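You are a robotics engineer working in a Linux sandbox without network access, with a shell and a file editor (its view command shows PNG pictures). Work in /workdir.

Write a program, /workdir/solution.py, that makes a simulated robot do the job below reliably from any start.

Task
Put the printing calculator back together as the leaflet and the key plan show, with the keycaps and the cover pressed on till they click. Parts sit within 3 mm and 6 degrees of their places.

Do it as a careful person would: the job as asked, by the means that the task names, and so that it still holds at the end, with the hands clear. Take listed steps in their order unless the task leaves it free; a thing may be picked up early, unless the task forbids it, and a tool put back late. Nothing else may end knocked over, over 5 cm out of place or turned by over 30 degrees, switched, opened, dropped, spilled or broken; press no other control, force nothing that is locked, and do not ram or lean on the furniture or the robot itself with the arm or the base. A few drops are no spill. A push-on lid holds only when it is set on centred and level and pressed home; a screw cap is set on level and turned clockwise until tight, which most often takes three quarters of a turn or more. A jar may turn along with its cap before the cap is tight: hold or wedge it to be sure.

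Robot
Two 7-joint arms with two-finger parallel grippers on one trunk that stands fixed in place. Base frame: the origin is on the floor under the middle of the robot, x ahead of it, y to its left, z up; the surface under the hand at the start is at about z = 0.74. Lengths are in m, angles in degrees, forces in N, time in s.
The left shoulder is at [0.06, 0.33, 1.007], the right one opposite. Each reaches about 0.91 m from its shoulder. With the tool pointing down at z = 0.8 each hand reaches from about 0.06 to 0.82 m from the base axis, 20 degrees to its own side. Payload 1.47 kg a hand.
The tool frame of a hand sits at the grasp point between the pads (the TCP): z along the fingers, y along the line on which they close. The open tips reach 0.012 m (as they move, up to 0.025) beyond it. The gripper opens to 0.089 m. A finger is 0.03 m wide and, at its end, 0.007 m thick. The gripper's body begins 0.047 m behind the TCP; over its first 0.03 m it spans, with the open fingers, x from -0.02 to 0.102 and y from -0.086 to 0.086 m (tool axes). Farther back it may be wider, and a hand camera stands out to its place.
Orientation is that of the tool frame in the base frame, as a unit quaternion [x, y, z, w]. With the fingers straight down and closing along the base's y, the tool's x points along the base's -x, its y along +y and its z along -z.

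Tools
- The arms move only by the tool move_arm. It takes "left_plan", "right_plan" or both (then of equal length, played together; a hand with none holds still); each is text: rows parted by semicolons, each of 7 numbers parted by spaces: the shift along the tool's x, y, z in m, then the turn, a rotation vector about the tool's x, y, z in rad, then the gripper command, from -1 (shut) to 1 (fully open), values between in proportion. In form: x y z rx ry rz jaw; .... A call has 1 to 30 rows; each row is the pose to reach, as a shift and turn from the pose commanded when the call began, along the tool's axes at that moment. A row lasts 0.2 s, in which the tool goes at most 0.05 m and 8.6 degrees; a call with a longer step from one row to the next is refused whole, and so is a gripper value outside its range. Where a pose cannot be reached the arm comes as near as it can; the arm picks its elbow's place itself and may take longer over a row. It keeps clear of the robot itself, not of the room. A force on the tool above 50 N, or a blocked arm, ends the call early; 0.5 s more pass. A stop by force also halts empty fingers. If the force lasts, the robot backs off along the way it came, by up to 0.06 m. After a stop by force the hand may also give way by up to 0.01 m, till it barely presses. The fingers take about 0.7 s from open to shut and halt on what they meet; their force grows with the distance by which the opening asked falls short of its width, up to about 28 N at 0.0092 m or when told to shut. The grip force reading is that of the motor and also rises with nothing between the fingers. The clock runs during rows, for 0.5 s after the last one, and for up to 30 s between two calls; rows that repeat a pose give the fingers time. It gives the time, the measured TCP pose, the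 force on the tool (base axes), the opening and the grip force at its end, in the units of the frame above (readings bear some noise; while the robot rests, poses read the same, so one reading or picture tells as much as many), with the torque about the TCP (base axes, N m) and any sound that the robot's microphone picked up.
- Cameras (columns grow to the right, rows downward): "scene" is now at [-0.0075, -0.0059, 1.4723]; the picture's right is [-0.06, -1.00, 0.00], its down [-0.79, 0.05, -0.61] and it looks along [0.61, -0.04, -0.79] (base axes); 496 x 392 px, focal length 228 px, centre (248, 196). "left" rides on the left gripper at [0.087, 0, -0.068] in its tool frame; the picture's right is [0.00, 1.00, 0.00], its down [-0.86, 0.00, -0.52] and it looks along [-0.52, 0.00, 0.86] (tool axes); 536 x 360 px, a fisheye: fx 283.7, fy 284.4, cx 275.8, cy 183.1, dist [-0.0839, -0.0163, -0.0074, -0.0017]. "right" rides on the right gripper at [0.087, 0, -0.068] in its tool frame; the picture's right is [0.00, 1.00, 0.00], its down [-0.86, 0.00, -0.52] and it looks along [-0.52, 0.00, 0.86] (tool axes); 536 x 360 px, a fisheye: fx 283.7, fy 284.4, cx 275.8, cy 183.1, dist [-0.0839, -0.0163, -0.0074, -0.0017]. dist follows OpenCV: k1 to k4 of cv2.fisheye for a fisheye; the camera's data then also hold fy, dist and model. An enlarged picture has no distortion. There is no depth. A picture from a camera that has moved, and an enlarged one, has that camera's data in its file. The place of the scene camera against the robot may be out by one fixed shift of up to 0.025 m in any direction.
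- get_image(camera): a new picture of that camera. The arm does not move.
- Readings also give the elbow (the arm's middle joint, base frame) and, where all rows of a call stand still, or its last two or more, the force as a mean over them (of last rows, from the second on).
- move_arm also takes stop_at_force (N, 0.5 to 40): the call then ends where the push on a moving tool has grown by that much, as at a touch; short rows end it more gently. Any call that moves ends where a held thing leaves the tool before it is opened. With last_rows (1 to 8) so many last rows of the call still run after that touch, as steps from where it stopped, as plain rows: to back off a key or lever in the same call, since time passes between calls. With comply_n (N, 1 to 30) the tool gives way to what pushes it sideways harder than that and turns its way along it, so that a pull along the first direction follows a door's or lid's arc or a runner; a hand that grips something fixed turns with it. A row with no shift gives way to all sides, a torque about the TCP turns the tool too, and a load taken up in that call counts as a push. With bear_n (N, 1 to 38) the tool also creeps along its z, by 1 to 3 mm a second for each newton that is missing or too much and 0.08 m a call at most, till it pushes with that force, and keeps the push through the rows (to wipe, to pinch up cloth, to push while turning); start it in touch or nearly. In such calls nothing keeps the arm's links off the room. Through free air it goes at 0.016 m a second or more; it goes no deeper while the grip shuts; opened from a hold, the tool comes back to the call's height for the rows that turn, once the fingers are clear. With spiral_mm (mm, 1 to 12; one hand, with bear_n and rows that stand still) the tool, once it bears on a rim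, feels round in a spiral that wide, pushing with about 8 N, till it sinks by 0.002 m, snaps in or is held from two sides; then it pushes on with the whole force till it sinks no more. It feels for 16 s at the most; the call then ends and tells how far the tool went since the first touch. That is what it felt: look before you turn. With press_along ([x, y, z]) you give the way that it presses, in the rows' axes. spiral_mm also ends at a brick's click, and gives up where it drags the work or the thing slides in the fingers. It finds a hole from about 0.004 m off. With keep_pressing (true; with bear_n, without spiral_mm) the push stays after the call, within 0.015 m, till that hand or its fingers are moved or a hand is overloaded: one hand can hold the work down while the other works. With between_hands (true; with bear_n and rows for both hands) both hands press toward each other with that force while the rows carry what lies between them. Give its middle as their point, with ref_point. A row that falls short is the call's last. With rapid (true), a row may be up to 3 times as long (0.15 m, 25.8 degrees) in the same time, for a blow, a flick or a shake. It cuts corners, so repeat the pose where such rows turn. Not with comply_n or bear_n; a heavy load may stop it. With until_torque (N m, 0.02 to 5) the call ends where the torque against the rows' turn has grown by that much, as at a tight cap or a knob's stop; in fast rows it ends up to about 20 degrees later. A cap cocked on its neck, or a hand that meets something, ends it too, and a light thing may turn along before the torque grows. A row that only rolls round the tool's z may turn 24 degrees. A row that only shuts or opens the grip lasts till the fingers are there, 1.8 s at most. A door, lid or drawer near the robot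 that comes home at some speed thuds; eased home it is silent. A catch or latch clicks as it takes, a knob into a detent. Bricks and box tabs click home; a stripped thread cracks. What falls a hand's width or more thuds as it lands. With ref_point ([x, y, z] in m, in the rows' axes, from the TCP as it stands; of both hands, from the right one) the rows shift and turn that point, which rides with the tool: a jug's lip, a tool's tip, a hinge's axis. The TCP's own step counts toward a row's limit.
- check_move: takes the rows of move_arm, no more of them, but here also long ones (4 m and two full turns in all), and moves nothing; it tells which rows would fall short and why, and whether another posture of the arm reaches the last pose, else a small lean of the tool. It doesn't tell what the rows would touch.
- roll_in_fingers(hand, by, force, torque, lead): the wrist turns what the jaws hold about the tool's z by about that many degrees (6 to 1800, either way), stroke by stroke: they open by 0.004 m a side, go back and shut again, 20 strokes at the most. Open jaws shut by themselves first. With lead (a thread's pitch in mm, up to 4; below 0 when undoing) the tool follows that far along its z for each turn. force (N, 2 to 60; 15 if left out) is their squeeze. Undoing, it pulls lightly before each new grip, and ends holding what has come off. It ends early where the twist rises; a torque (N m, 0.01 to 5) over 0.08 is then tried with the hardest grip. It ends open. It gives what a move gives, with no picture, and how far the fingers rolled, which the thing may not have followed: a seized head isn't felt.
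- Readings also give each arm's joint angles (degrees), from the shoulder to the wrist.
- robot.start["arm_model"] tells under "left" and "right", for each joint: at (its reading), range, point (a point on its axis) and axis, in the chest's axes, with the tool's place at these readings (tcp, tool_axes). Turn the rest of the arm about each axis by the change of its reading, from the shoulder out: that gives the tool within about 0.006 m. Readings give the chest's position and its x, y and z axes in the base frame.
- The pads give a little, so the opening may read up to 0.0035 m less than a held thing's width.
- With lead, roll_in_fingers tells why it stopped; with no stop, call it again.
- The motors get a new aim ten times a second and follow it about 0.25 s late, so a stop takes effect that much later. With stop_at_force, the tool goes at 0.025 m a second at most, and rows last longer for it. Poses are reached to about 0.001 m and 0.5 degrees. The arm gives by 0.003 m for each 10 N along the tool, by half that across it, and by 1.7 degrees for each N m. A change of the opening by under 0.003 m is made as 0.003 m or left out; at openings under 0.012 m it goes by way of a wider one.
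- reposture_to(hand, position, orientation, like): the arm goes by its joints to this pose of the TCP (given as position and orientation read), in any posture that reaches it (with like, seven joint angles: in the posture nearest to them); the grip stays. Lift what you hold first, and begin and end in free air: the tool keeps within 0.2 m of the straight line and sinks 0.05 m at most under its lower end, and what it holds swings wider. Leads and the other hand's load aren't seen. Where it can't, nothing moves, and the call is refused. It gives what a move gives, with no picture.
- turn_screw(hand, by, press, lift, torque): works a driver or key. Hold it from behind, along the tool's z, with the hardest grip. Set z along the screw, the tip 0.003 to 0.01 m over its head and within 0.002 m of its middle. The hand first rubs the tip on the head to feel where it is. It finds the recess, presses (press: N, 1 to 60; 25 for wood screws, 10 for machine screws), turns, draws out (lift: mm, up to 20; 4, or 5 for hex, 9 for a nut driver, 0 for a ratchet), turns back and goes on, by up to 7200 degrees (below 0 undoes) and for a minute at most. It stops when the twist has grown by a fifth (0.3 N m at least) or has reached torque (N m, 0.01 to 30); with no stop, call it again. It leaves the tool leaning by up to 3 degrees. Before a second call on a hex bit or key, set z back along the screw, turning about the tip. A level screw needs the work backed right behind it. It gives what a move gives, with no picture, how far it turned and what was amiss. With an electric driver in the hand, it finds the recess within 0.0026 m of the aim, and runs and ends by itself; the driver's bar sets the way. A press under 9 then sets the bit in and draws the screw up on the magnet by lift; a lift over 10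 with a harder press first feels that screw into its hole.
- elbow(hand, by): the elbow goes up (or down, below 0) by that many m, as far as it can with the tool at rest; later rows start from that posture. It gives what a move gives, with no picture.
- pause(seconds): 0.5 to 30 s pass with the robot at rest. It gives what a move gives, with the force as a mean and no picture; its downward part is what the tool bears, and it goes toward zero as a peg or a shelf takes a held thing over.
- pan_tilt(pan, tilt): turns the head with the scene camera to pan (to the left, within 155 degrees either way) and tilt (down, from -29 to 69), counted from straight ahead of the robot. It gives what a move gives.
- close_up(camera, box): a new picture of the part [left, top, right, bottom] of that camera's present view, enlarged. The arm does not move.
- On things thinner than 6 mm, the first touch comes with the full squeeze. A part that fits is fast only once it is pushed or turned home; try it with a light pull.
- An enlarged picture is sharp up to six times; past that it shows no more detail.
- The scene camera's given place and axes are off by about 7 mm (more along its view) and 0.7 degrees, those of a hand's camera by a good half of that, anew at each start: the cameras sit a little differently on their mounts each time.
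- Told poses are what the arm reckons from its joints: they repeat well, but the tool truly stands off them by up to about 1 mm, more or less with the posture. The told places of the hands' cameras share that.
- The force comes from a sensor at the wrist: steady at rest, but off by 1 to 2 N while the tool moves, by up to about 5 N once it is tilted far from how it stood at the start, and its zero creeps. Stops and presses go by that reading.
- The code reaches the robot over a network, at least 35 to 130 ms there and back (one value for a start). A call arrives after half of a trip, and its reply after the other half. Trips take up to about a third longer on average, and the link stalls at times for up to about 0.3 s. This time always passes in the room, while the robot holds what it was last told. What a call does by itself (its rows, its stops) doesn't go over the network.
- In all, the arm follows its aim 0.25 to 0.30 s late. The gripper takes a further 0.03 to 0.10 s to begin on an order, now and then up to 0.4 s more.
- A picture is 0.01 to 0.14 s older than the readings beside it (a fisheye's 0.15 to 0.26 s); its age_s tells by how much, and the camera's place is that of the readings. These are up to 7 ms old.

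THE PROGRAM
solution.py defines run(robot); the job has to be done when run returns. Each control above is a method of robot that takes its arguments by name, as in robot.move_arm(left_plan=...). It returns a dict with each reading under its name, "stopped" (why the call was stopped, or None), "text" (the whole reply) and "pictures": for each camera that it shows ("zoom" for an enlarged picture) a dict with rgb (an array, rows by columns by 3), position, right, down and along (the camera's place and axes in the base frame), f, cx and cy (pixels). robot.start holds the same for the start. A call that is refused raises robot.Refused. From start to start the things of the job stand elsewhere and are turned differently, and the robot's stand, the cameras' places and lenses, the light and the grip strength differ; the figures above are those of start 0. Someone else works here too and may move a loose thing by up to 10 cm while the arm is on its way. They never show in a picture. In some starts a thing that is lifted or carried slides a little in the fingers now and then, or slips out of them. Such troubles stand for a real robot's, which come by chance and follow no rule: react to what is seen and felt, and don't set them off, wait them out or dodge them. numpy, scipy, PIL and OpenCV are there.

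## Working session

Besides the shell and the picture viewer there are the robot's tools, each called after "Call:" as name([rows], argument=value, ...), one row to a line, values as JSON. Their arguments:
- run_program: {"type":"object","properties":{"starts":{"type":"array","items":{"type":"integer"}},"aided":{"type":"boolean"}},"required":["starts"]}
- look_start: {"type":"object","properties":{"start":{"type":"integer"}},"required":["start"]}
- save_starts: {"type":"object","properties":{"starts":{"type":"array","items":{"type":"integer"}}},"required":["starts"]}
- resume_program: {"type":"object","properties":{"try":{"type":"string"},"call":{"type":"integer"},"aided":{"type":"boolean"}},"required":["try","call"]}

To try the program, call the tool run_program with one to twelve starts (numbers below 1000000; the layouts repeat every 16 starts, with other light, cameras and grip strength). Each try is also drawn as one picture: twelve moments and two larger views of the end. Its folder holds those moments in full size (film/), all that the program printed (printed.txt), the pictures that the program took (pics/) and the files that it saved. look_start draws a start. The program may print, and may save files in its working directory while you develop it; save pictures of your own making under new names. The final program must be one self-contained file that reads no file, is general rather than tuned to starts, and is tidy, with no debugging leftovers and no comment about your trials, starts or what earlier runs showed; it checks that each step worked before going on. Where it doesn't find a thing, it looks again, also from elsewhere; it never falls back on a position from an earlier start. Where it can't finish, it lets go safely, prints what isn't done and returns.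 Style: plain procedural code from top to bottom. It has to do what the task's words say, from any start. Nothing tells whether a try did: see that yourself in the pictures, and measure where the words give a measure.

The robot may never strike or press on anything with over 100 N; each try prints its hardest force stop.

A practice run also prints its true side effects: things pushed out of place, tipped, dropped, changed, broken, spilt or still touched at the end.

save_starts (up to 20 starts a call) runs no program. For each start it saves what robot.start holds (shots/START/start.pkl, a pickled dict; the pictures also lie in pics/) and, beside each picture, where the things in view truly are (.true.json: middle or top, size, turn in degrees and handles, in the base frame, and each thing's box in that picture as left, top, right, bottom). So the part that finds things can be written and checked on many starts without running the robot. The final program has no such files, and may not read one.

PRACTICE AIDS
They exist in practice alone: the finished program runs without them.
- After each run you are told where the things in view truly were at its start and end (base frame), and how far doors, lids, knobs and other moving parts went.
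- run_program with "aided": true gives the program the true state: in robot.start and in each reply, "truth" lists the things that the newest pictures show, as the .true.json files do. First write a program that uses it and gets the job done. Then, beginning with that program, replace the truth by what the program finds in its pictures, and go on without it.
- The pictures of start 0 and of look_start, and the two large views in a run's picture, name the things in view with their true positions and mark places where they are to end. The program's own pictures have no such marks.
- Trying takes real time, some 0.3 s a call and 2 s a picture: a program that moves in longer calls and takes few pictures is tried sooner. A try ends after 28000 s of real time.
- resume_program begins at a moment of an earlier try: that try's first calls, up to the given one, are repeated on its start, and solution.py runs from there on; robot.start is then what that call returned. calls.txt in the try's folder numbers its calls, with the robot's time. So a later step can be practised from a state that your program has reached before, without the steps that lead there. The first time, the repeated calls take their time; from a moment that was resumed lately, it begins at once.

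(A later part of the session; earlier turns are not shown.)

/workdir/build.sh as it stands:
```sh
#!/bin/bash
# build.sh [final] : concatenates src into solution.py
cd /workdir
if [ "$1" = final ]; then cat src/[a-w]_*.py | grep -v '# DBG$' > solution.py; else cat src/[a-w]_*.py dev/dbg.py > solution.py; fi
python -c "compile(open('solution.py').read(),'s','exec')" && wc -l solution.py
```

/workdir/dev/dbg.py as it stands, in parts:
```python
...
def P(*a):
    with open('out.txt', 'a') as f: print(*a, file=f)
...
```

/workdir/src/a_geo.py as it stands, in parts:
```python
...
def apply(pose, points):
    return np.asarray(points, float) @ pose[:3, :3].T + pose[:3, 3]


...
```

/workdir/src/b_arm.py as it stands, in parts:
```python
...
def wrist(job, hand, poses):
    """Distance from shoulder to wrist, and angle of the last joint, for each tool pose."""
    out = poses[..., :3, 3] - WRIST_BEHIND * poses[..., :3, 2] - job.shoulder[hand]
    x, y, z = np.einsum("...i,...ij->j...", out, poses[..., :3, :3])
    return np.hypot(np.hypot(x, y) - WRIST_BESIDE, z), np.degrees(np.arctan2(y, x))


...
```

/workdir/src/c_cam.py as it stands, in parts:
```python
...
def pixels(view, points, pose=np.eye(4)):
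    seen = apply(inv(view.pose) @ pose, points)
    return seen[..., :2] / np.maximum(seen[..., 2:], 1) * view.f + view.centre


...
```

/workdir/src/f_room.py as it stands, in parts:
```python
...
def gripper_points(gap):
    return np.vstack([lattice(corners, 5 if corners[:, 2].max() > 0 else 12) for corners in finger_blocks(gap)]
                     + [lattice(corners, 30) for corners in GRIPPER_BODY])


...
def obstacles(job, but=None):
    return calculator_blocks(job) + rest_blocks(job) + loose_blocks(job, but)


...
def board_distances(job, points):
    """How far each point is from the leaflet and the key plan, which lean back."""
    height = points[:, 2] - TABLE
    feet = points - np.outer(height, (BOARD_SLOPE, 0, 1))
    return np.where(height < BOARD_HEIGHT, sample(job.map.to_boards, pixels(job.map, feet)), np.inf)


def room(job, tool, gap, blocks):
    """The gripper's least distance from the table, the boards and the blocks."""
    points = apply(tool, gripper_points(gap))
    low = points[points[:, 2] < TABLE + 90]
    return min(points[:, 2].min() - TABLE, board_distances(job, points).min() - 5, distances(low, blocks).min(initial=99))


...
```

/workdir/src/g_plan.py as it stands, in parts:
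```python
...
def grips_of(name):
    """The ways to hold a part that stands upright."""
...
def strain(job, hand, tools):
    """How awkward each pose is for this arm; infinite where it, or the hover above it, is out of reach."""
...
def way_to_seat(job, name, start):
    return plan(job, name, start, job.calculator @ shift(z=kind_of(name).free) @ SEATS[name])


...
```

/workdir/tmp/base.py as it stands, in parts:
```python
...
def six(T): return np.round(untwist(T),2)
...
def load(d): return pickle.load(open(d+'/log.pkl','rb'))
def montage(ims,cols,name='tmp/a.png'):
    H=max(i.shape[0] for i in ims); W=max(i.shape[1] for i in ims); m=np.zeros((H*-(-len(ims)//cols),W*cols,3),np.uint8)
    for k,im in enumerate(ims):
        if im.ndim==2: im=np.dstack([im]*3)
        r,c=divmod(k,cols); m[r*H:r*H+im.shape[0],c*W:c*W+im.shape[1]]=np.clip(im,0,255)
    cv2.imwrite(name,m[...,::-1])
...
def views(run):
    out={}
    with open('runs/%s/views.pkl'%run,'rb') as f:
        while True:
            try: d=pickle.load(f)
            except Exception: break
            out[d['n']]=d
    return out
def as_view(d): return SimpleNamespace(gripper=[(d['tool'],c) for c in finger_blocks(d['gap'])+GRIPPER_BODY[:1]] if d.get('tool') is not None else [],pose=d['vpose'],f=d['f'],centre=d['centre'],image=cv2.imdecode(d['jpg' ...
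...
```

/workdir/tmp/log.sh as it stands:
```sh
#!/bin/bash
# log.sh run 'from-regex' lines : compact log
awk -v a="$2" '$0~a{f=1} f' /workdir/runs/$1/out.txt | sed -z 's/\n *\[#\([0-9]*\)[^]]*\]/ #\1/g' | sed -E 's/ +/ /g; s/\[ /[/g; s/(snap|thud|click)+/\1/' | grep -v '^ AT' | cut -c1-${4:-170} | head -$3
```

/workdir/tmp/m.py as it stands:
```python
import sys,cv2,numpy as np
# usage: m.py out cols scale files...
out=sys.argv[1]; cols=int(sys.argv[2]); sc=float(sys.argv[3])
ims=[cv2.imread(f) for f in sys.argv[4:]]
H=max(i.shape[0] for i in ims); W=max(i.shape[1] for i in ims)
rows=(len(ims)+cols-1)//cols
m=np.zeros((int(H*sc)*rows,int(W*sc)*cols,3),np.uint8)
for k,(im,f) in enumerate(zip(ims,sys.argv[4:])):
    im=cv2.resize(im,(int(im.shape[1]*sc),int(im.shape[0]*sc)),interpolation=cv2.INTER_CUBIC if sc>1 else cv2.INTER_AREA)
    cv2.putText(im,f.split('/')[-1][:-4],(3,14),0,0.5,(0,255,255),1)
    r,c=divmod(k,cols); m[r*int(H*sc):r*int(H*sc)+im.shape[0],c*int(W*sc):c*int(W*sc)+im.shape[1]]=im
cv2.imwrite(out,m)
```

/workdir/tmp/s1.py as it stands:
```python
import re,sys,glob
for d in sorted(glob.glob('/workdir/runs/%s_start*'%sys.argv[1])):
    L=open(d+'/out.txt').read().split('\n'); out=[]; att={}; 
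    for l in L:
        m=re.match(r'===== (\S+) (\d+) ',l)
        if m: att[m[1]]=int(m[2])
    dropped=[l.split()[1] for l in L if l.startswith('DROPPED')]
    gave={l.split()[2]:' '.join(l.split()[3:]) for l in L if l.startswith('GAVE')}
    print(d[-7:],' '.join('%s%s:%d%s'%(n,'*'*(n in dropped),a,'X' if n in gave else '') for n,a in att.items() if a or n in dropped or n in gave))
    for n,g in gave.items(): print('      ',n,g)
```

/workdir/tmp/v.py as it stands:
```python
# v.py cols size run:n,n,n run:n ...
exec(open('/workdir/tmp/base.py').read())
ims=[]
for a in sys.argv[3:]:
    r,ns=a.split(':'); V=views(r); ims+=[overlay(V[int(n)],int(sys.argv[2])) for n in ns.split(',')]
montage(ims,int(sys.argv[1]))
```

```bash
cd /workdir; cat >> dev/dbg.py <<'EOF'
class _Spy:
    def __init__(self, robot): self._r = robot; self.start = robot.start; self.Refused = robot.Refused
    def __getattr__(self, name):
        f = getattr(self._r, name)
        def g(**k):
            r = f(**k); s = r.get('stopped')
            if s and ('stop_at_force' not in k or ' 50' in str(s)): P('   !!STOP', name, r.get('time'), str(s)[:200], r.get('left_position'), r.get('right_position'), r.get('left_contact_force'), r.get('right_contact_force'))
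            elif s and name == 'move_arm': P('      (stop %s)' % re.findall(r'[\d.]+ N', str(s))[:2])
            return r
        return g
import re
_run = run
def run(robot): return _run(_Spy(robot))
EOF
./build.sh; python - <<'EOF'
import json,glob
for n in ('022','026','030','034','039','043'):
    j=json.load(open('/workdir/runs/020_start62/pics/%s_zoom.json'%n)); print(n,j.get('position'),j.get('along'))
EOF
python tmp/m.py tmp/a.png 3 0.7 runs/020_start62/pics/0{22,26,30,34,39,43}_zoom.png
```

```text
1761 solution.py
022 [0.4446, -0.0812, 0.9355] [0.5831, 0.1117, -0.8047]
026 [0.33, -0.0867, 1.0014] [0.7075, 0.0816, -0.702]
030 [0.5834, -0.1951, 1.0705] [-0.0574, 0.4106, -0.9101]
034 [0.5253, -0.0288, 0.9688] [0.1871, -0.1475, -0.9712]
039 [0.6792, 0.0501, 1.0595] [-0.3465, -0.3327, -0.8771]
043 [0.4132, 0.2113, 0.8851] [0.4572, -0.818, -0.3489]
```

View /workdir/tmp/a.png

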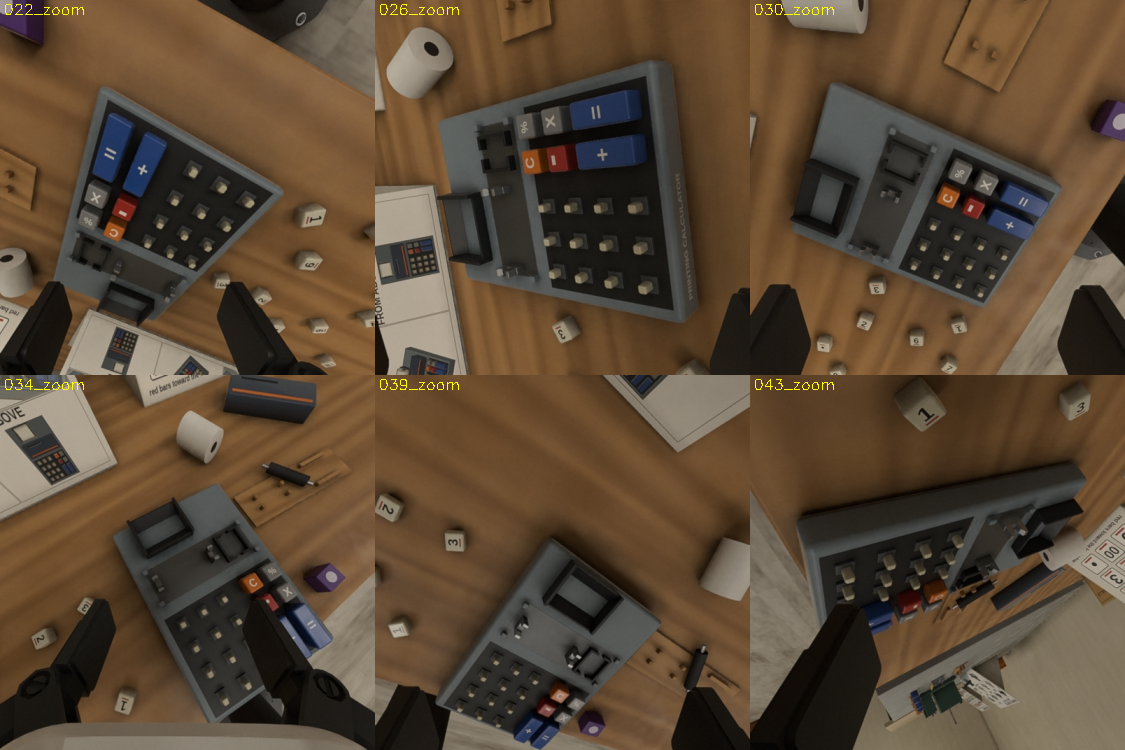

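Call:
run_program(starts=[54,56,58,59,60,61,62,63,64])

```text
start 54: the program ran to its end; ended at 1185 s after 851 calls; force stops 0; side effects: none; picture: runs/021_start54/film.png
truly, at the start (base frame, m): printing calculator middle [0.807, -0.027, 0.765], turned 179.0 degrees; platen roller middle [0.75, -0.319, 0.748], turned -136.0 degrees; ink cartridge middle [0.803, -0.21, 0.751], turned -71.0 degrees; tally roll middle [0.544, -0.225, 0.764], turned 20.0 degrees; number keycap middle [0.648, 0.143, 0.747], turned 106.0 degrees; number keycap middle [0.636, -0.121, 0.747], turned 89.0 degrees; number keycap middle [0.611, 0.233, 0.747], turned -1.0 degrees; number keycap middle [0.589, 0.056, 0.747], turned -100.0 degrees; number keycap middle [0.773, 0.276, 0.747], turned -112.0 degrees; number keycap middle [0.523, 0.299, 0.747], turned 82.0 degrees; number keycap middle [0.56, 0.211, 0.747], turned 145.0 degrees; number keycap middle [0.582, 0.01, 0.747], turned -80.0 degrees; number keycap middle [0.665, -0.173, 0.747], turned -99.0 degrees; number keycap middle [0.677, -0.007, 0.747], turned 147.0 degrees; number keycap middle [0.662, 0.083, 0.747], turned -148.0 degrees; number keycap middle [0.661, 0.19, 0.747], turned 159.0 degrees
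truly, at the end (base frame, m): printing calculator middle [0.657, -0.037, 0.765], turned 174.0 degrees; platen roller middle [0.68, -0.07, 0.784], turned 174.0 degrees; ink cartridge middle [0.61, -0.064, 0.781], turned -5.0 degrees; tally roll middle [0.672, -0.132, 0.794], turned 175.0 degrees; number keycap middle [0.693, 0.008, 0.78], turned 174.0 degrees; number keycap middle [0.698, 0.061, 0.78], turned 174.0 degrees; number keycap middle [0.722, 0.032, 0.78], turned 175.0 degrees; number keycap middle [0.69, -0.019, 0.78], turned 173.0 degrees; number keycap middle [0.668, 0.037, 0.78], turned 176.0 degrees; number keycap middle [0.717, -0.022, 0.78], turned 174.0 degrees; number keycap middle [0.671, 0.064, 0.78], turned 175.0 degrees; number keycap middle [0.719, 0.005, 0.78], turned 174.0 degrees; number keycap middle [0.663, -0.017, 0.78], turned 175.0 degrees; number keycap middle [0.695, 0.035, 0.78], turned 175.0 degrees; number keycap middle [0.725, 0.059, 0.78], turned 174.0 degrees; number keycap middle [0.666, 0.01, 0.78], turned 175.0 degrees
All parts are in their seats.

start 56: the program ran to its end; ended at 1052 s after 773 calls; force stops 0; side effects: none; picture: runs/021_start56/film.png
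truly, at the start (base frame, m): printing calculator middle [0.556, -0.075, 0.765], turned -92.0 degrees; platen roller middle [0.503, -0.423, 0.75], turned 105.0 degrees; ink cartridge middle [0.403, -0.341, 0.751], turned -148.0 degrees; tally roll middle [0.445, -0.234, 0.766], turned 163.0 degrees; number keycap middle [0.41, 0.298, 0.747], turned 148.0 degrees; number keycap middle [0.529, 0.081, 0.747], turned -136.0 degrees; number keycap middle [0.653, 0.071, 0.747], turned -164.0 degrees; number keycap middle [0.522, 0.281, 0.747], turned -146.0 degrees; number keycap middle [0.479, 0.22, 0.747], turned 127.0 degrees; number keycap middle [0.618, 0.25, 0.747], turned 68.0 degrees; number keycap middle [0.564, 0.161, 0.747], turned 44.0 degrees; number keycap middle [0.589, 0.389, 0.747], turned 41.0 degrees; number keycap middle [0.611, 0.138, 0.747], turned -82.0 degrees; number keycap middle [0.378, -0.042, 0.747], turned -148.0 degrees; number keycap middle [0.58, 0.282, 0.747], turned 82.0 degrees; number keycap middle [0.385, 0.025, 0.747], turned -43.0 degrees
truly, at the end (base frame, m): printing calculator middle [0.633, -0.068, 0.765], turned -93.0 degrees; platen roller middle [0.665, -0.044, 0.784], turned -93.0 degrees; ink cartridge middle [0.662, -0.113, 0.781], turned -92.0 degrees; tally roll middle [0.726, -0.049, 0.794], turned 87.0 degrees; number keycap middle [0.586, -0.034, 0.78], turned -93.0 degrees; number keycap middle [0.532, -0.032, 0.78], turned -93.0 degrees; number keycap middle [0.56, -0.006, 0.78], turned -93.0 degrees; number keycap middle [0.613, -0.036, 0.78], turned -92.0 degrees; number keycap middle [0.558, -0.06, 0.78], turned -92.0 degrees; number keycap middle [0.614, -0.009, 0.78], turned -94.0 degrees; number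 keycap middle [0.531, -0.059, 0.78], turned -94.0 degrees; number keycap middle [0.587, -0.007, 0.78], turned -93.0 degrees; number keycap middle [0.612, -0.063, 0.78], turned -93.0 degrees; number keycap middle [0.559, -0.033, 0.78], turned -90.0 degrees; number keycap middle [0.533, -0.005, 0.78], turned -93.0 degrees; number keycap middle [0.585, -0.061, 0.78], turned -93.0 degrees
All parts are in their seats.

start 58: the program ran to its end; ended at 961 s after 719 calls; force stops 0; side effects: none; picture: runs/021_start58/film.png
truly, at the start (base frame, m): printing calculator middle [0.53, -0.151, 0.765], turned 89.0 degrees; platen roller middle [0.343, -0.376, 0.748], turned -32.0 degrees; ink cartridge middle [0.522, -0.513, 0.751], turned 124.0 degrees; tally roll middle [0.447, -0.455, 0.767], turned -103.0 degrees; number keycap middle [0.507, 0.164, 0.747], turned -165.0 degrees; number keycap middle [0.495, 0.102, 0.747], turned -91.0 degrees; number keycap middle [0.651, 0.001, 0.747], turned -94.0 degrees; number keycap middle [0.532, 0.009, 0.747], turned 157.0 degrees; number keycap middle [0.423, -0.023, 0.747], turned -164.0 degrees; number keycap middle [0.547, 0.071, 0.747], turned -25.0 degrees; number keycap middle [0.68, 0.097, 0.747], turned 26.0 degrees; number keycap middle [0.346, -0.155, 0.747], turned -125.0 degrees; number keycap middle [0.414, 0.021, 0.747], turned 162.0 degrees; number keycap middle [0.46, 0.273, 0.747], turned -129.0 degrees; number keycap middle [0.442, 0.202, 0.747], turned -173.0 degrees; number keycap middle [0.652, 0.168, 0.747], turned 170.0 degrees
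truly, at the end (base frame, m): printing calculator middle [0.53, -0.151, 0.765], turned 89.0 degrees; platen roller middle [0.498, -0.173, 0.784], turned 89.0 degrees; ink cartridge middle [0.499, -0.107, 0.781], turned -91.0 degrees; tally roll middle [0.435, -0.174, 0.794], turned -91.0 degrees; number keycap middle [0.578, -0.183, 0.78], turned 89.0 degrees; number keycap middle [0.632, -0.183, 0.78], turned 89.0 degrees; number keycap middle [0.604, -0.21, 0.78], turned 90.0 degrees; number keycap middle [0.551, -0.182, 0.78], turned 90.0 degrees; number keycap middle [0.605, -0.156, 0.78], turned 89.0 degrees; number keycap middle [0.55, -0.209, 0.78], turned 90.0 degrees; number keycap middle [0.632, -0.156, 0.78], turned 89.0 degrees; number keycap middle [0.577, -0.21, 0.78], turned 90.0 degrees; number keycap middle [0.551, -0.155, 0.78], turned 89.0 degrees; number keycap middle [0.605, -0.183, 0.78], turned 89.0 degrees; number keycap middle [0.631, -0.21, 0.78], turned 89.0 degrees; number keycap middle [0.578, -0.156, 0.78], turned 90.0 degrees
All parts are in their seats.

start 59: the program ran to its end; ended at 1068 s after 764 calls; force stops 0; side effects: none; picture: runs/021_start59/film.png
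truly, at the start (base frame, m): printing calculator middle [0.595, -0.05, 0.765], turned -90.0 degrees; platen roller middle [0.405, -0.366, 0.748], turned -62.0 degrees; ink cartridge middle [0.761, -0.196, 0.751], turned 87.0 degrees; tally roll middle [0.474, -0.182, 0.764], turned -5.0 degrees; number keycap middle [0.662, 0.296, 0.747], turned -5.0 degrees; number keycap middle [0.598, 0.257, 0.747], turned -72.0 degrees; number keycap middle [0.666, 0.193, 0.747], turned -13.0 degrees; number keycap middle [0.471, 0.091, 0.747], turned -60.0 degrees; number keycap middle [0.535, 0.16, 0.747], turned -103.0 degrees; number keycap middle [0.431, -0.058, 0.747], turned -120.0 degrees; number keycap middle [0.448, 0.148, 0.747], turned 173.0 degrees; number keycap middle [0.613, 0.072, 0.747], turned 80.0 degrees; number keycap middle [0.559, 0.305, 0.747], turned 8.0 degrees; number keycap middle [0.751, 0.011, 0.747], turned 146.0 degrees; number keycap middle [0.428, -0.007, 0.747], turned -99.0 degrees; number keycap middle [0.485, 0.249, 0.747], turned 179.0 degrees
truly, at the end (base frame, m): printing calculator middle [0.595, -0.05, 0.765], turned -90.0 degrees; platen roller middle [0.626, -0.024, 0.784], turned 90.0 degrees; ink cartridge middle [0.626, -0.094, 0.781], turned 90.0 degrees; tally roll middle [0.687, -0.026, 0.794], turned -90.0 degrees; number keycap middle [0.547, -0.019, 0.78], turned -90.0 degrees; number keycap middle [0.493, -0.019, 0.78], turned -90.0 degrees; number keycap middle [0.52, 0.008, 0.78], turned -90.0 degrees; number keycap middle [0.574, -0.019, 0.78], turned -89.0 degrees; number keycap middle [0.52, -0.046, 0.78], turned -90.0 degrees; number keycap middle [0.574, 0.008, 0.78], turned -89.0 degrees; number keycap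 middle [0.493, -0.046, 0.78], turned -90.0 degrees; number keycap middle [0.547, 0.008, 0.78], turned -91.0 degrees; number keycap middle [0.574, -0.046, 0.78], turned -90.0 degrees; number keycap middle [0.52, -0.019, 0.78], turned -90.0 degrees; number keycap middle [0.493, 0.008, 0.78], turned -90.0 degrees; number keycap middle [0.547, -0.046, 0.78], turned -90.0 degrees
All parts are in their seats.

start 60: the program ran to its end; ended at 957 s after 706 calls; force stops 0; side effects: none; picture: runs/021_start60/film.png
truly, at the start (base frame, m): printing calculator middle [0.593, -0.074, 0.765], turned -91.0 degrees; platen roller middle [0.772, -0.051, 0.748], turned -92.0 degrees; ink cartridge middle [0.675, -0.261, 0.751], turned -43.0 degrees; tally roll middle [0.755, -0.237, 0.764], turned 131.0 degrees; number keycap middle [0.712, 0.228, 0.747], turned -179.0 degrees; number keycap middle [0.656, 0.216, 0.747], turned -51.0 degrees; number keycap middle [0.689, 0.044, 0.747], turned 46.0 degrees; number keycap middle [0.599, 0.23, 0.747], turned -154.0 degrees; number keycap middle [0.612, 0.156, 0.747], turned 156.0 degrees; number keycap middle [0.532, 0.128, 0.747], turned 2.0 degrees; number keycap middle [0.508, 0.067, 0.747], turned 3.0 degrees; number keycap middle [0.423, 0.288, 0.747], turned 25.0 degrees; number keycap middle [0.439, 0.125, 0.747], turned 151.0 degrees; number keycap middle [0.724, 0.091, 0.747], turned -101.0 degrees; number keycap middle [0.448, 0.078, 0.747], turned -68.0 degrees; number keycap middle [0.593, 0.062, 0.747], turned -126.0 degrees
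truly, at the end (base frame, m): printing calculator middle [0.593, -0.074, 0.765], turned -91.0 degrees; ink cartridge middle [0.623, -0.119, 0.781], turned 89.0 degrees; tally roll middle [0.687, -0.051, 0.794], turned 89.0 degrees; number keycap middle [0.546, -0.042, 0.78], turned -90.0 degrees; number keycap middle [0.492, -0.041, 0.78], turned -91.0 degrees; number keycap middle [0.519, -0.015, 0.78], turned -91.0 degrees; number keycap middle [0.573, -0.042, 0.78], turned -91.0 degrees; number keycap middle [0.518, -0.069, 0.78], turned -90.0 degrees; number keycap middle [0.573, -0.015, 0.78], turned -90.0 degrees; number keycap middle [0.491, -0.068, 0.78], turned -91.0 degrees; number keycap middle [0.546, -0.015, 0.78], turned -91.0 degrees; number keycap middle [0.572, -0.069, 0.78], turned -90.0 degrees; number keycap middle [0.519, -0.042, 0.78], turned -91.0 degrees; number keycap middle [0.492, -0.014, 0.78], turned -90.0 degrees; number keycap middle [0.545, -0.069, 0.78], turned -91.0 degrees; printer cover middle [0.624, -0.074, 0.785], turned -91.0 degrees
All parts are in their seats.

start 61: the program ran to its end; ended at 931 s after 712 calls; force stops 0; side effects: none; picture: runs/021_start61/film.png
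truly, at the start (base frame, m): printing calculator middle [0.455, -0.059, 0.765], turned 70.0 degrees; platen roller middle [0.35, -0.253, 0.748], turned 10.0 degrees; ink cartridge middle [0.679, -0.246, 0.751], turned -86.0 degrees; tally roll middle [0.428, -0.529, 0.764], turned 160.0 degrees; number keycap middle [0.381, 0.198, 0.747], turned -160.0 degrees; number keycap middle [0.427, 0.15, 0.747], turned -47.0 degrees; number keycap middle [0.558, 0.087, 0.747], turned 179.0 degrees; number keycap middle [0.334, 0.228, 0.747], turned 0.0 degrees; number keycap middle [0.461, 0.198, 0.747], turned -120.0 degrees; number keycap middle [0.663, -0.027, 0.747], turned -14.0 degrees; number keycap middle [0.326, 0.147, 0.747], turned -90.0 degrees; number keycap middle [0.502, 0.185, 0.747], turned -136.0 degrees; number keycap middle [0.626, 0.233, 0.747], turned -141.0 degrees; number keycap middle [0.459, 0.111, 0.747], turned 106.0 degrees; number keycap middle [0.561, 0.155, 0.747], turned 79.0 degrees; number keycap middle [0.55, 0.222, 0.747], turned -67.0 degrees
truly, at the end (base frame, m): printing calculator middle [0.455, -0.059, 0.765], turned 70.0 degrees; platen roller middle [0.419, -0.07, 0.784], turned 70.0 degrees; ink cartridge middle [0.44, -0.008, 0.781], turned -110.0 degrees; tally roll middle [0.359, -0.05, 0.794], turned -110.0 degrees; number keycap middle [0.49, -0.105, 0.78], turned 70.0 degrees; number keycap middle [0.541, -0.123, 0.78], turned 71.0 degrees; number keycap middle [0.506, -0.139, 0.78], turned 71.0 degrees; number keycap middle [0.464, -0.096, 0.78], turned 72.0 degrees; number keycap middle [0.524, -0.088, 0.78], turned 71.0 degrees; number keycap middle [0.455, -0.121, 0.78], turned 71.0 degrees; number keycap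 middle [0.55, -0.097, 0.78], turned 71.0 degrees; number keycap middle [0.481, -0.13, 0.78], turned 70.0 degrees; number keycap middle [0.474, -0.07, 0.78], turned 70.0 degrees; number keycap middle [0.515, -0.114, 0.78], turned 70.0 degrees; number keycap middle [0.532, -0.148, 0.78], turned 72.0 degrees; number keycap middle [0.499, -0.079, 0.78], turned 70.0 degrees
All parts are in their seats.

start 62: the program ran to its end; ended at 938 s after 715 calls; force stops 0; side effects: none; picture: runs/021_start62/film.png
truly, at the start (base frame, m): printing calculator middle [0.581, -0.058, 0.765], turned -94.0 degrees; platen roller middle [0.58, -0.289, 0.752], turned -154.0 degrees; ink cartridge middle [0.435, -0.205, 0.751], turned 2.0 degrees; tally roll middle [0.712, -0.214, 0.764], turned 13.0 degrees; number keycap middle [0.462, 0.312, 0.747], turned -147.0 degrees; number keycap middle [0.682, 0.343, 0.747], turned -103.0 degrees; number keycap middle [0.478, 0.086, 0.747], turned 37.0 degrees; number keycap middle [0.701, 0.218, 0.747], turned -169.0 degrees; number keycap middle [0.596, 0.067, 0.747], turned 24.0 degrees; number keycap middle [0.464, 0.161, 0.747], turned 168.0 degrees; number keycap middle [0.642, 0.197, 0.747], turned 12.0 degrees; number keycap middle [0.565, 0.281, 0.747], turned -33.0 degrees; number keycap middle [0.612, 0.246, 0.747], turned -145.0 degrees; number keycap middle [0.597, 0.131, 0.747], turned 175.0 degrees; number keycap middle [0.518, 0.262, 0.747], turned 75.0 degrees; number keycap middle [0.522, 0.131, 0.747], turned -160.0 degrees
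truly, at the end (base frame, m): printing calculator middle [0.581, -0.058, 0.765], turned -94.0 degrees; platen roller middle [0.614, -0.036, 0.784], turned -94.0 degrees; ink cartridge middle [0.608, -0.104, 0.781], turned 86.0 degrees; tally roll middle [0.675, -0.041, 0.794], turned 86.0 degrees; number keycap middle [0.535, -0.024, 0.78], turned -94.0 degrees; number keycap middle [0.481, -0.02, 0.78], turned -96.0 degrees; number keycap middle [0.51, 0.005, 0.78], turned -94.0 degrees; number keycap middle [0.562, -0.026, 0.78], turned -95.0 degrees; number keycap middle [0.506, -0.049, 0.78], turned -94.0 degrees; number keycap middle [0.564, 0.001, 0.78], turned -93.0 degrees; number keycap middle [0.479, -0.047, 0.78], turned -94.0 degrees; number keycap middle [0.537, 0.003, 0.78], turned -92.0 degrees; number keycap middle [0.56, -0.053, 0.78], turned -94.0 degrees; number keycap middle [0.508, -0.022, 0.78], turned -93.0 degrees; number keycap middle [0.483, 0.007, 0.78], turned -94.0 degrees; number keycap middle [0.533, -0.051, 0.78], turned -94.0 degrees
All parts are in their seats.

start 63: the program ran to its end; ended at 986 s after 717 calls; force stops 0; side effects: none; picture: runs/021_start63/film.png
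truly, at the start (base frame, m): printing calculator middle [0.54, 0.064, 0.765], turned -176.0 degrees; platen roller middle [0.72, -0.095, 0.748], turned -156.0 degrees; ink cartridge middle [0.43, -0.149, 0.751], turned -91.0 degrees; tally roll middle [0.457, -0.247, 0.764], turned 102.0 degrees; number keycap middle [0.695, 0.003, 0.747], turned -65.0 degrees; number keycap middle [0.413, 0.185, 0.747], turned 150.0 degrees; number keycap middle [0.733, 0.232, 0.747], turned -129.0 degrees; number keycap middle [0.658, 0.354, 0.747], turned 160.0 degrees; number keycap middle [0.74, 0.302, 0.747], turned 170.0 degrees; number keycap middle [0.497, 0.333, 0.747], turned 156.0 degrees; number keycap middle [0.678, 0.206, 0.747], turned 128.0 degrees; number keycap middle [0.457, 0.271, 0.747], turned 106.0 degrees; number keycap middle [0.408, 0.0, 0.747], turned -107.0 degrees; number keycap middle [0.5, 0.261, 0.747], turned -89.0 degrees; number keycap middle [0.747, 0.138, 0.747], turned 134.0 degrees; number keycap middle [0.645, 0.277, 0.747], turned 26.0 degrees
truly, at the end (base frame, m): printing calculator middle [0.54, 0.064, 0.765], turned -176.0 degrees; platen roller middle [0.568, 0.035, 0.784], turned -176.0 degrees; ink cartridge middle [0.499, 0.029, 0.781], turned -176.0 degrees; tally roll middle [0.572, -0.027, 0.794], turned -176.0 degrees; number keycap middle [0.568, 0.115, 0.78], turned -175.0 degrees; number keycap middle [0.563, 0.168, 0.78], turned -175.0 degrees; number keycap middle [0.592, 0.144, 0.78], turned -176.0 degrees; number keycap middle [0.57, 0.088, 0.78], turned -176.0 degrees; number keycap middle [0.539, 0.139, 0.78], turned -175.0 degrees; number keycap middle [0.597, 0.09, 0.78], turned -176.0 degrees; number keycap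 middle [0.537, 0.166, 0.78], turned -176.0 degrees; number keycap middle [0.595, 0.117, 0.78], turned -175.0 degrees; number keycap middle [0.543, 0.086, 0.78], turned -176.0 degrees; number keycap middle [0.566, 0.141, 0.78], turned -176.0 degrees; number keycap middle [0.59, 0.17, 0.78], turned -176.0 degrees; number keycap middle [0.541, 0.112, 0.78], turned -176.0 degrees
All parts are in their seats.

start 64: the program ran to its end; ended at 348 s after 285 calls; force stops 0; side effects: none; picture: runs/021_start64/film.png
truly, at the start (base frame, m): printing calculator middle [0.545, 0.0, 0.765], turned -90.0 degrees; platen roller middle [0.523, -0.156, 0.751], turned 69.0 degrees; ink cartridge middle [0.618, -0.264, 0.751], turned 113.0 degrees; tally roll middle [0.467, -0.415, 0.764], turned 0.0 degrees; number keycap middle [0.457, 0.298, 0.747], turned -180.0 degrees; number keycap middle [0.551, 0.42, 0.747], turned -39.0 degrees; number keycap middle [0.43, 0.252, 0.747], turned 34.0 degrees; number keycap middle [0.518, 0.298, 0.747], turned 9.0 degrees; number keycap middle [0.408, 0.169, 0.747], turned -5.0 degrees; number keycap middle [0.595, 0.123, 0.747], turned 92.0 degrees; number keycap middle [0.438, 0.211, 0.747], turned 115.0 degrees; number keycap middle [0.385, 0.076, 0.747], turned -138.0 degrees; number keycap middle [0.713, 0.088, 0.747], turned -178.0 degrees; number keycap middle [0.535, 0.245, 0.747], turned 59.0 degrees; number keycap middle [0.646, 0.147, 0.747], turned -52.0 degrees; number keycap middle [0.57, 0.197, 0.747], turned -78.0 degrees
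truly, at the end (base frame, m): printing calculator middle [0.545, 0.0, 0.765], turned -90.0 degrees; platen roller middle [0.576, 0.025, 0.784], turned 90.0 degrees; ink cartridge middle [0.575, -0.044, 0.781], turned -90.0 degrees; tally roll middle [0.467, -0.415, 0.764], turned 0.0 degrees; number keycap middle [0.457, 0.298, 0.747], turned -180.0 degrees; number keycap middle [0.551, 0.42, 0.747], turned -39.0 degrees; number keycap middle [0.43, 0.252, 0.747], turned 34.0 degrees; number keycap middle [0.518, 0.298, 0.747], turned 9.0 degrees; number keycap middle [0.408, 0.169, 0.747], turned -5.0 degrees; number keycap middle [0.595, 0.123, 0.747], turned 92.0 degrees; number keycap middle [0.438, 0.211, 0.747], turned 115.0 degrees; number keycap middle [0.385, 0.076, 0.747], turned -138.0 degrees; number keycap middle [0.713, 0.088, 0.747], turned -178.0 degrees; number keycap middle [0.535, 0.245, 0.747], turned 59.0 degrees; number keycap middle [0.646, 0.147, 0.747], turned -52.0 degrees; number keycap middle [0.57, 0.197, 0.747], turned -78.0 degrees
Not fitted: cover, roll, 7, 8, 9, 4, 5, 6, 1, 2, 3, 0, 00, .
```

```bash
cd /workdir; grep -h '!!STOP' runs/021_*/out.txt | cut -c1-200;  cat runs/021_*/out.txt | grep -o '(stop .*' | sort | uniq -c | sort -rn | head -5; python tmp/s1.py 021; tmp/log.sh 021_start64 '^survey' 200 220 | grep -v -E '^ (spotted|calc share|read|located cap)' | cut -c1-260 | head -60
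```

```text
   !!STOP reposture_to 546.1 stopped (left hand): the held thing left the tool; the commanded pose is now the measured one [0.568, 0.1526, 0.8999] [0.2297, -0.5808, 1.0099] [-0.2, -1.4, 0.0] [-0.1, -0
    187 (stop [])
start54 
start56 
start58 
start59 9:1
start60 
start61 
start62 7:1
start63 cartridge:1
start64 cover:9
survey: kept [] leads [('cover', [715.0, -263.0]), ('roll', [470.0, -418.0]), ('cartridge', [618.0, -264.0]), ('platen', [526.0, -158.0]), ('cap', [646.0, 146.0]), ('cap', [714.0, 88.0]), ('cap', [406.0, 168.0]), ('cap',
 located roll 1 share 1.00 [467.15 -416.01 764.64 0.01 -0. 180. ] off [-2.85 1.49 0.64] up [0. -0. 1.] #2
 located cartridge 1 share 0.99 [618.41 -264.67 751.04 0. -0. 113.32] off [0.91 -0.17 -0.06] up [0. -0. 1.] #3
 located cover 1 share 1.00 [712.92 -264.37 755.67 -0.05 0.03 -78.41] off [-2.08 -1.37 1.37] up [0. -0. 1.] #4
 located platen 1 share 0.85 [522.82 -156.76 744.36 -3.41 4.53 69.4 ] off [-3.18 1.24 -3.64] up [-0.09 -0. 1. ] #5
loose {'roll': [467.0, -416.0, 765.0, 180], 'cartridge': [618.0, -265.0, 751.0, 113], 'cover': [713.0, -264.0, 756.0, -78], 'platen': [523.0, -157.0, 744.0, 69], '4': [385.0, 75.0, 748.0, -137], '3': [408.0, 168.0, 748.0
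===== platen 0 177.0
 plan platen right cost 4.9 [7.98 0. 24.46 179.32 -0. 15.69] [411. 50.] [531. 58.] [576.01 22.82 783.6 ]
 located platen 1 share 0.77 [521.86 -159.02 749.31 -2.24 2.85 69.57] off [-0.97 -2.26 4.95] up [-0.06 -0. 1. ] #18
 down short 0.2 r t 196.3 err [-0.06 0.27 0.25] 0.20 F [0.1, 0.1, 0.2] gap 0.0237 q 
 shut r t 197.5 err [-0.06 0.27 0.25] 0.20 F [-0.2, 0.0, 0.3] gap 0.016 q 
 lifted r t 200.4 err [-0.06 0.27 0.15] 0.20 F [0.0, 0.1, -0.2] gap 0.016 q 
 arrived r t 207.0 err [0.35 -0.41 0.08] 0.21 F [0.1, 0.0, -0.1] gap 0.016 q 
 held platen share 0.92 (0.0, 0.0) change [0.21 -0.82 -0.36 0.04 -1.49 -0.22] #19
 held platen share 0.88 (0.0, 0.0) change [-0.48 0.11 0.18 0.03 -0.36 -0.17] #21
 (stop [])
 trial [0. 0.] short 10.6 r t 212.7 err [0. 0. 0.] 0.00 F [-0.6, -0.2, 0.4] gap 0.016 STOP q 
 (stop [])
 trial [0.9 0. ] short 10.7 r t 217.2 err [0. 0. 0.] 0.00 F [0.2, -0.1, 0.1] gap 0.016 STOP q 
 (stop [])
 trial [-0.45 0.78] short 10.8 r t 221.7 err [0. 0. 0.] 0.00 F [-0.7, -0.2, 0.3] gap 0.016 STOP q 
 (stop [])
 trial [-0.45 -0.78] short 10.0 r t 226.2 err [0. 0. 0.] 0.00 F [0.0, -0.4, 0.1] gap 0.016 STOP q 
 held platen share 0.90 (0.0, 0.0) change [0.21 -0.1 -0.02 -0.04 0.08 0.19] #23
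 (stop [])
 trial [0. 0.] short 10.8 r t 231.0 err [0. 0. 0.] 0.00 F [-0.3, -0.4, 0.4] gap 0.016 STOP q 
 (stop [])
 trial [-0.9 -0. ] short 11.3 r t 235.4 err [0. 0. 0.] 0.00 F [-0.8, -0.2, 0.1] gap 0.016 STOP q 
 trial [0.45 -0.78] short 0.9 r t 240.7 err [0.5 0.1 0.9] 0.44 F [1.1, 0.1, 0.8] gap 0.016 q 
 seated platen share 0.72 [0.33 -0.13 -0.49 0. -0.25 0.02] #26
===== cartridge 0 243.4
 plan cartridge right cost 0.7 [0. -0. 25. -180. 0. 0.] [486. -73.] [515. 61.] [576.02 -45.33 781.67]
 located cartridge 1 share 0.98 [617.82 -265.07 750.84 -0. -0.03 113.31] off [-0.59 -0.4 -0.2 ] up [0. -0. 1.] #27
 down short 0.2 r t 255.4 err [0.09 0.08 0.16] 0.19 F [0.3, 0.0, 0.6] gap 0.0381 q 
 shut r t 256.6 err [0.09 0.08 0.06] 0.19 F [0.2, 0.0, 0.6] gap 0.0301 q 
 lifted r t 259.5 err [0.29 0.08 0.26] 0.17 F [0.3, 0.0, 0.4] gap 0.0301 q 
 arrived r t 266.4 err [0.12 0.04 -0.03] 0.17 F [0.4, 0.1, 0.5] gap 0.0301 q 
 held cartridge share 0.89 (0.0, 0.0) change [-2.67 -0.77 0.86 -0.05 0.69 0.15] #28
 held cartridge share 0.89 (0.0, 0.0) change [-0.17 -0.23 -0.54 0.08 0.2 0.11] #30
 (stop [])
 trial [0. 0.] short 6.4 r t 272.1 err [0. 0. 0.] 0.00 F [-0.2, -0.5, 0.7] gap 0.0301 STOP q 
 trial [0.9 0. ] short -0.6 r t 276.8 err [-0.7 -0.15 -0.56] 0.35 F [0.4, -2.3, 0.7] gap 0.0301 q 
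 seated cartridge share 0.88 [-0.41 -0.49 0.03 0.39 1.55 0.6 ] #33
===== cover 0 279.5
 direct inf aside inf tumbled False
===== cover 1 279.5
 calculator found 0.9531615925058547
 rest 0.5849552154541016
survey: kept ['cover', 'roll', '0', '9', '3', '6', '4', '5', '7', '1', '2', '.', '00', '8'] leads [] #34
 direct inf aside inf tumbled False
===== cover 2 291.0
 calculator found 0.9508196721311475
 rest 0.5901303887367249
survey: kept ['cover', 'roll', '0', '9', '3', '6', '4', '5', '1', '7', '.', '2', '00', '8'] leads [] #35
 direct inf aside inf tumbled False
===== cover 3 291.0
 calculator found 0.9531615925058547
 rest 0.583448588848114
survey: kept ['cover', 'roll', '0', '9', '3', '6', '4', '5', '1', '7', '2', '.', '00', '8'] leads [] #36
 direct inf aside inf tumbled False
```

```bash
cd /workdir; cat > tmp/j1.py <<'EOF'
exec(open('/workdir/tmp/base.py').read())
def loadjob(run):
    job=pickle.load(open('runs/%s/job.pkl'%run,'rb')); job.map.to_boards=job.map.to_boards.astype(np.float32); job.map.to_edge=job.map.to_edge.astype(np.float32); return job
if __name__=='__main__':
  ims=[]
  for run in ('021_start64','019_start48','016_start32'):
    job=loadjob(run); V=views(run); d=[d for d in V.values() if d['tag']=='map'][0]; v=as_view(d)
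    im=np.clip(255*(v.image/255)**0.8,0,255).astype(np.uint8).copy(); im[...,2][job.map.to_boards==0]=255
    for p,c in obstacles(job): cv2.polylines(im,[cv2.convexHull(pixels(v,c,p).astype(np.int32))],True,(0,255,0),1)
    ims.append(np.rot90(im)[:600,550:1150])
    job.fitted=['platen','cartridge']; job.loose.pop('platen'); job.loose.pop('cartridge')
    s=job.loose['cover']; w=way_to_seat(job,'cover',s); print(run,six(s),w and (w.cost,w.hand,six(w.grip.pose)))
    R=[]
    for g in grips_of('cover'):
        t=s@g.pose; c=strain(job,'right',t)
        if c<np.inf:
            pts=apply(t,gripper_points(g.gap)); R.append((round(float(room(job,t,g.gap,obstacles(job,'cover'))),1),round(float(board_distances(job,pts).min()),1),round(float(c),1),round(float(wrist(job,'right',t)[0])),six(g.pose).round().tolist()))
    print(len(R)); [print('  ',r) for r in sorted(R)[::-1][:4]]
  montage(ims,3)
EOF
timeout 300 python tmp/j1.py
```

```text
021_start64 [ 712.92 -264.37  755.67   -0.05    0.03  -78.41] None
128
   (-5.0, 0.0, 9.3, 638, [19.0, -0.0, 32.0, -163.0, 0.0, 76.0])
   (-5.0, 0.0, 9.3, 638, [19.0, -0.0, 28.0, -163.0, 0.0, 76.0])
   (-5.0, 0.0, 9.0, 630, [-1.0, -0.0, 32.0, -163.0, 0.0, 76.0])
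   (-5.0, 0.0, 9.0, 630, [-1.0, -0.0, 28.0, -163.0, 0.0, 76.0])
019_start48 [ 714.32 -263.34  755.42   -0.04    0.03  -78.4 ] (np.float64(1.0162410789284493), 'right', array([ -0.  ,   0.  ,  25.26,   0.  , 180.  ,   0.  ]))
128
   (24.7, 41.7, 4.6, 592, [-35.0, 0.0, 33.0, 169.0, -0.0, 62.0])
   (24.7, 31.6, 7.0, 588, [-15.0, 0.0, 33.0, 0.0, 140.0, 0.0])
   (24.7, 31.6, 4.6, 588, [-15.0, 0.0, 33.0, 169.0, -0.0, 62.0])
   (24.6, 39.8, 5.4, 585, [-31.0, 0.0, 33.0, 0.0, 150.0, 0.0])
016_start32 [ 714.28 -261.17  755.82   -0.05    0.04  -78.3 ] (np.float64(1.0082552833279097), 'right', array([ -0.  ,   0.  ,  25.26,   0.  , 180.  ,   0.  ]))
128
   (25.1, 41.2, 4.6, 592, [-35.0, 0.0, 33.0, 169.0, -0.0, 62.0])
   (25.1, 31.9, 7.0, 589, [-15.0, 0.0, 33.0, 0.0, 140.0, 0.0])
   (25.1, 31.9, 4.6, 589, [-15.0, 0.0, 33.0, 169.0, -0.0, 62.0])
   (24.9, 41.9, 5.6, 602, [-39.0, 0.0, 32.0, 163.0, -0.0, 76.0])
```

View /workdir/tmp/a.png

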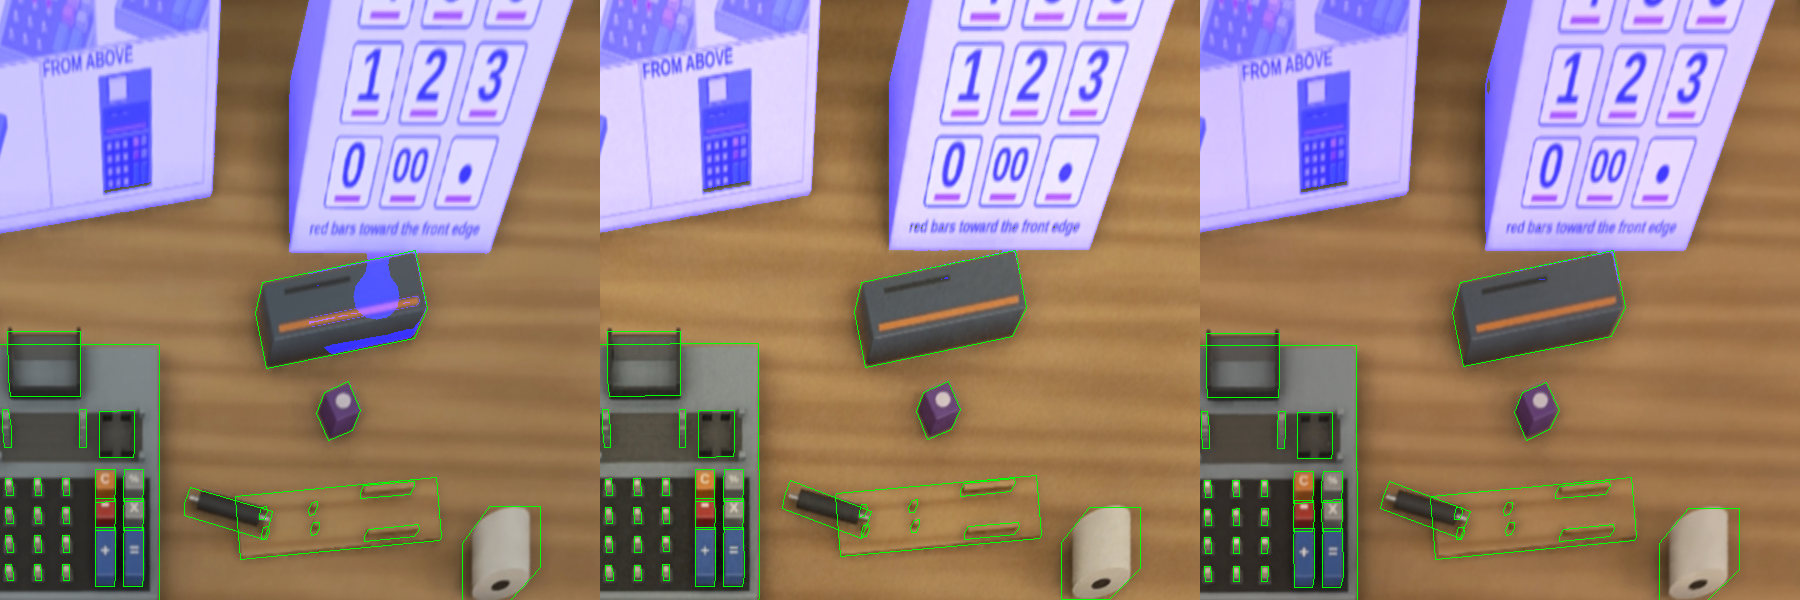

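```bash
cd /workdir; python tmp/v.py 3 500 020_start59:20,35,38 021_start64:5,18,26; cat runs/016_*/out.txt runs/02[01]_*/out.txt | grep -E 'located \S+ 1 share' | awk '{k=($2~/^(platen|cover|roll|cartridge)$/)?$2:"cap"; print k,$5}' | sort -k1,1 -k2,2n | awk '{n[$1]++; if(n[$1]<=14) s[$1]=s[$1]" "$2} END{for(k in s) print k,n[k],s[k]}'; for w in held seated; do cat runs/016_*/out.txt runs/02[01]_*/out.txt | grep -E "^ +$w \S+ share" | awk '{k=($2~/^(platen|cover|roll|cartridge)$/)?$2:"cap"; print k,$4}' | sort -k1,1 -k2,2n | awk -v w=$w '{n[$1]++; if(n[$1]<=12) s[$1]=s[$1]" "$2} END{for(k in s) print w,k,n[k],s[k]}'; done; for d in runs/016_* runs/02[01]_*; do awk '/^=====/{k=$2} /trial/{n[k]++} END{for(k in n) if(n[k]>2) printf "%s:%d ",k,n[k]}' $d/out.txt; done
```

```text
roll 33  0.82 0.84 0.88 0.91 0.94 0.95 0.95 0.96 0.96 0.97 0.97 0.98 0.99 0.99
cap 396  0.00 0.00 0.00 0.07 0.07 0.10 0.14 0.17 0.19 0.20 0.25 0.29 0.30 0.35
cartridge 38  0.00 0.06 0.08 0.12 0.77 0.79 0.88 0.90 0.92 0.93 0.93 0.93 0.94 0.95
platen 55  0.53 0.57 0.60 0.61 0.62 0.62 0.63 0.64 0.65 0.65 0.65 0.66 0.66 0.67
cover 30  0.38 0.89 0.90 0.91 0.91 0.92 0.93 0.94 0.94 0.94 0.95 0.95 0.95 0.96
held roll 48  0.73 0.73 0.74 0.74 0.75 0.75 0.76 0.76 0.76 0.76 0.76 0.76
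held cap 562  0.91 0.98 0.98 0.98 0.98 0.98 0.99 0.99 0.99 0.99 0.99 0.99
held cartridge 51  0.80 0.83 0.83 0.84 0.85 0.86 0.86 0.86 0.86 0.86 0.86 0.87
held platen 62  0.62 0.62 0.63 0.64 0.65 0.65 0.66 0.66 0.67 0.68 0.68 0.68
held cover 48  0.85 0.86 0.87 0.87 0.87 0.88 0.88 0.88 0.88 0.88 0.89 0.89
seated roll 47  0.77 0.85 0.90 0.98 1.00 1.00 1.00 1.00 1.00 1.00 1.00 1.00
seated cap 553  1.00 1.00 1.00 1.00 1.00 1.00 1.00 1.00 1.00 1.00 1.00 1.00
seated cartridge 25  0.73 0.78 0.79 0.79 0.79 0.81 0.81 0.81 0.81 0.82 0.83 0.83
seated platen 25  0.68 0.69 0.69 0.70 0.70 0.70 0.72 0.73 0.74 0.74 0.74 0.75
seated cover 47  0.78 0.79 0.80 0.82 0.83 0.84 0.84 0.85 0.86 0.87 0.88 0.88
cartridge:4 cartridge:4 cartridge:4 1:4 1:3 cartridge:4 cartridge:7 cartridge:3 4:14 5:3 cartridge:3 1:6 1:15 7:4 cartridge:3 cartridge:4 platen:9 1:3 4:3 1:4 4:4 7:4 cartridge:3 platen:7 
```

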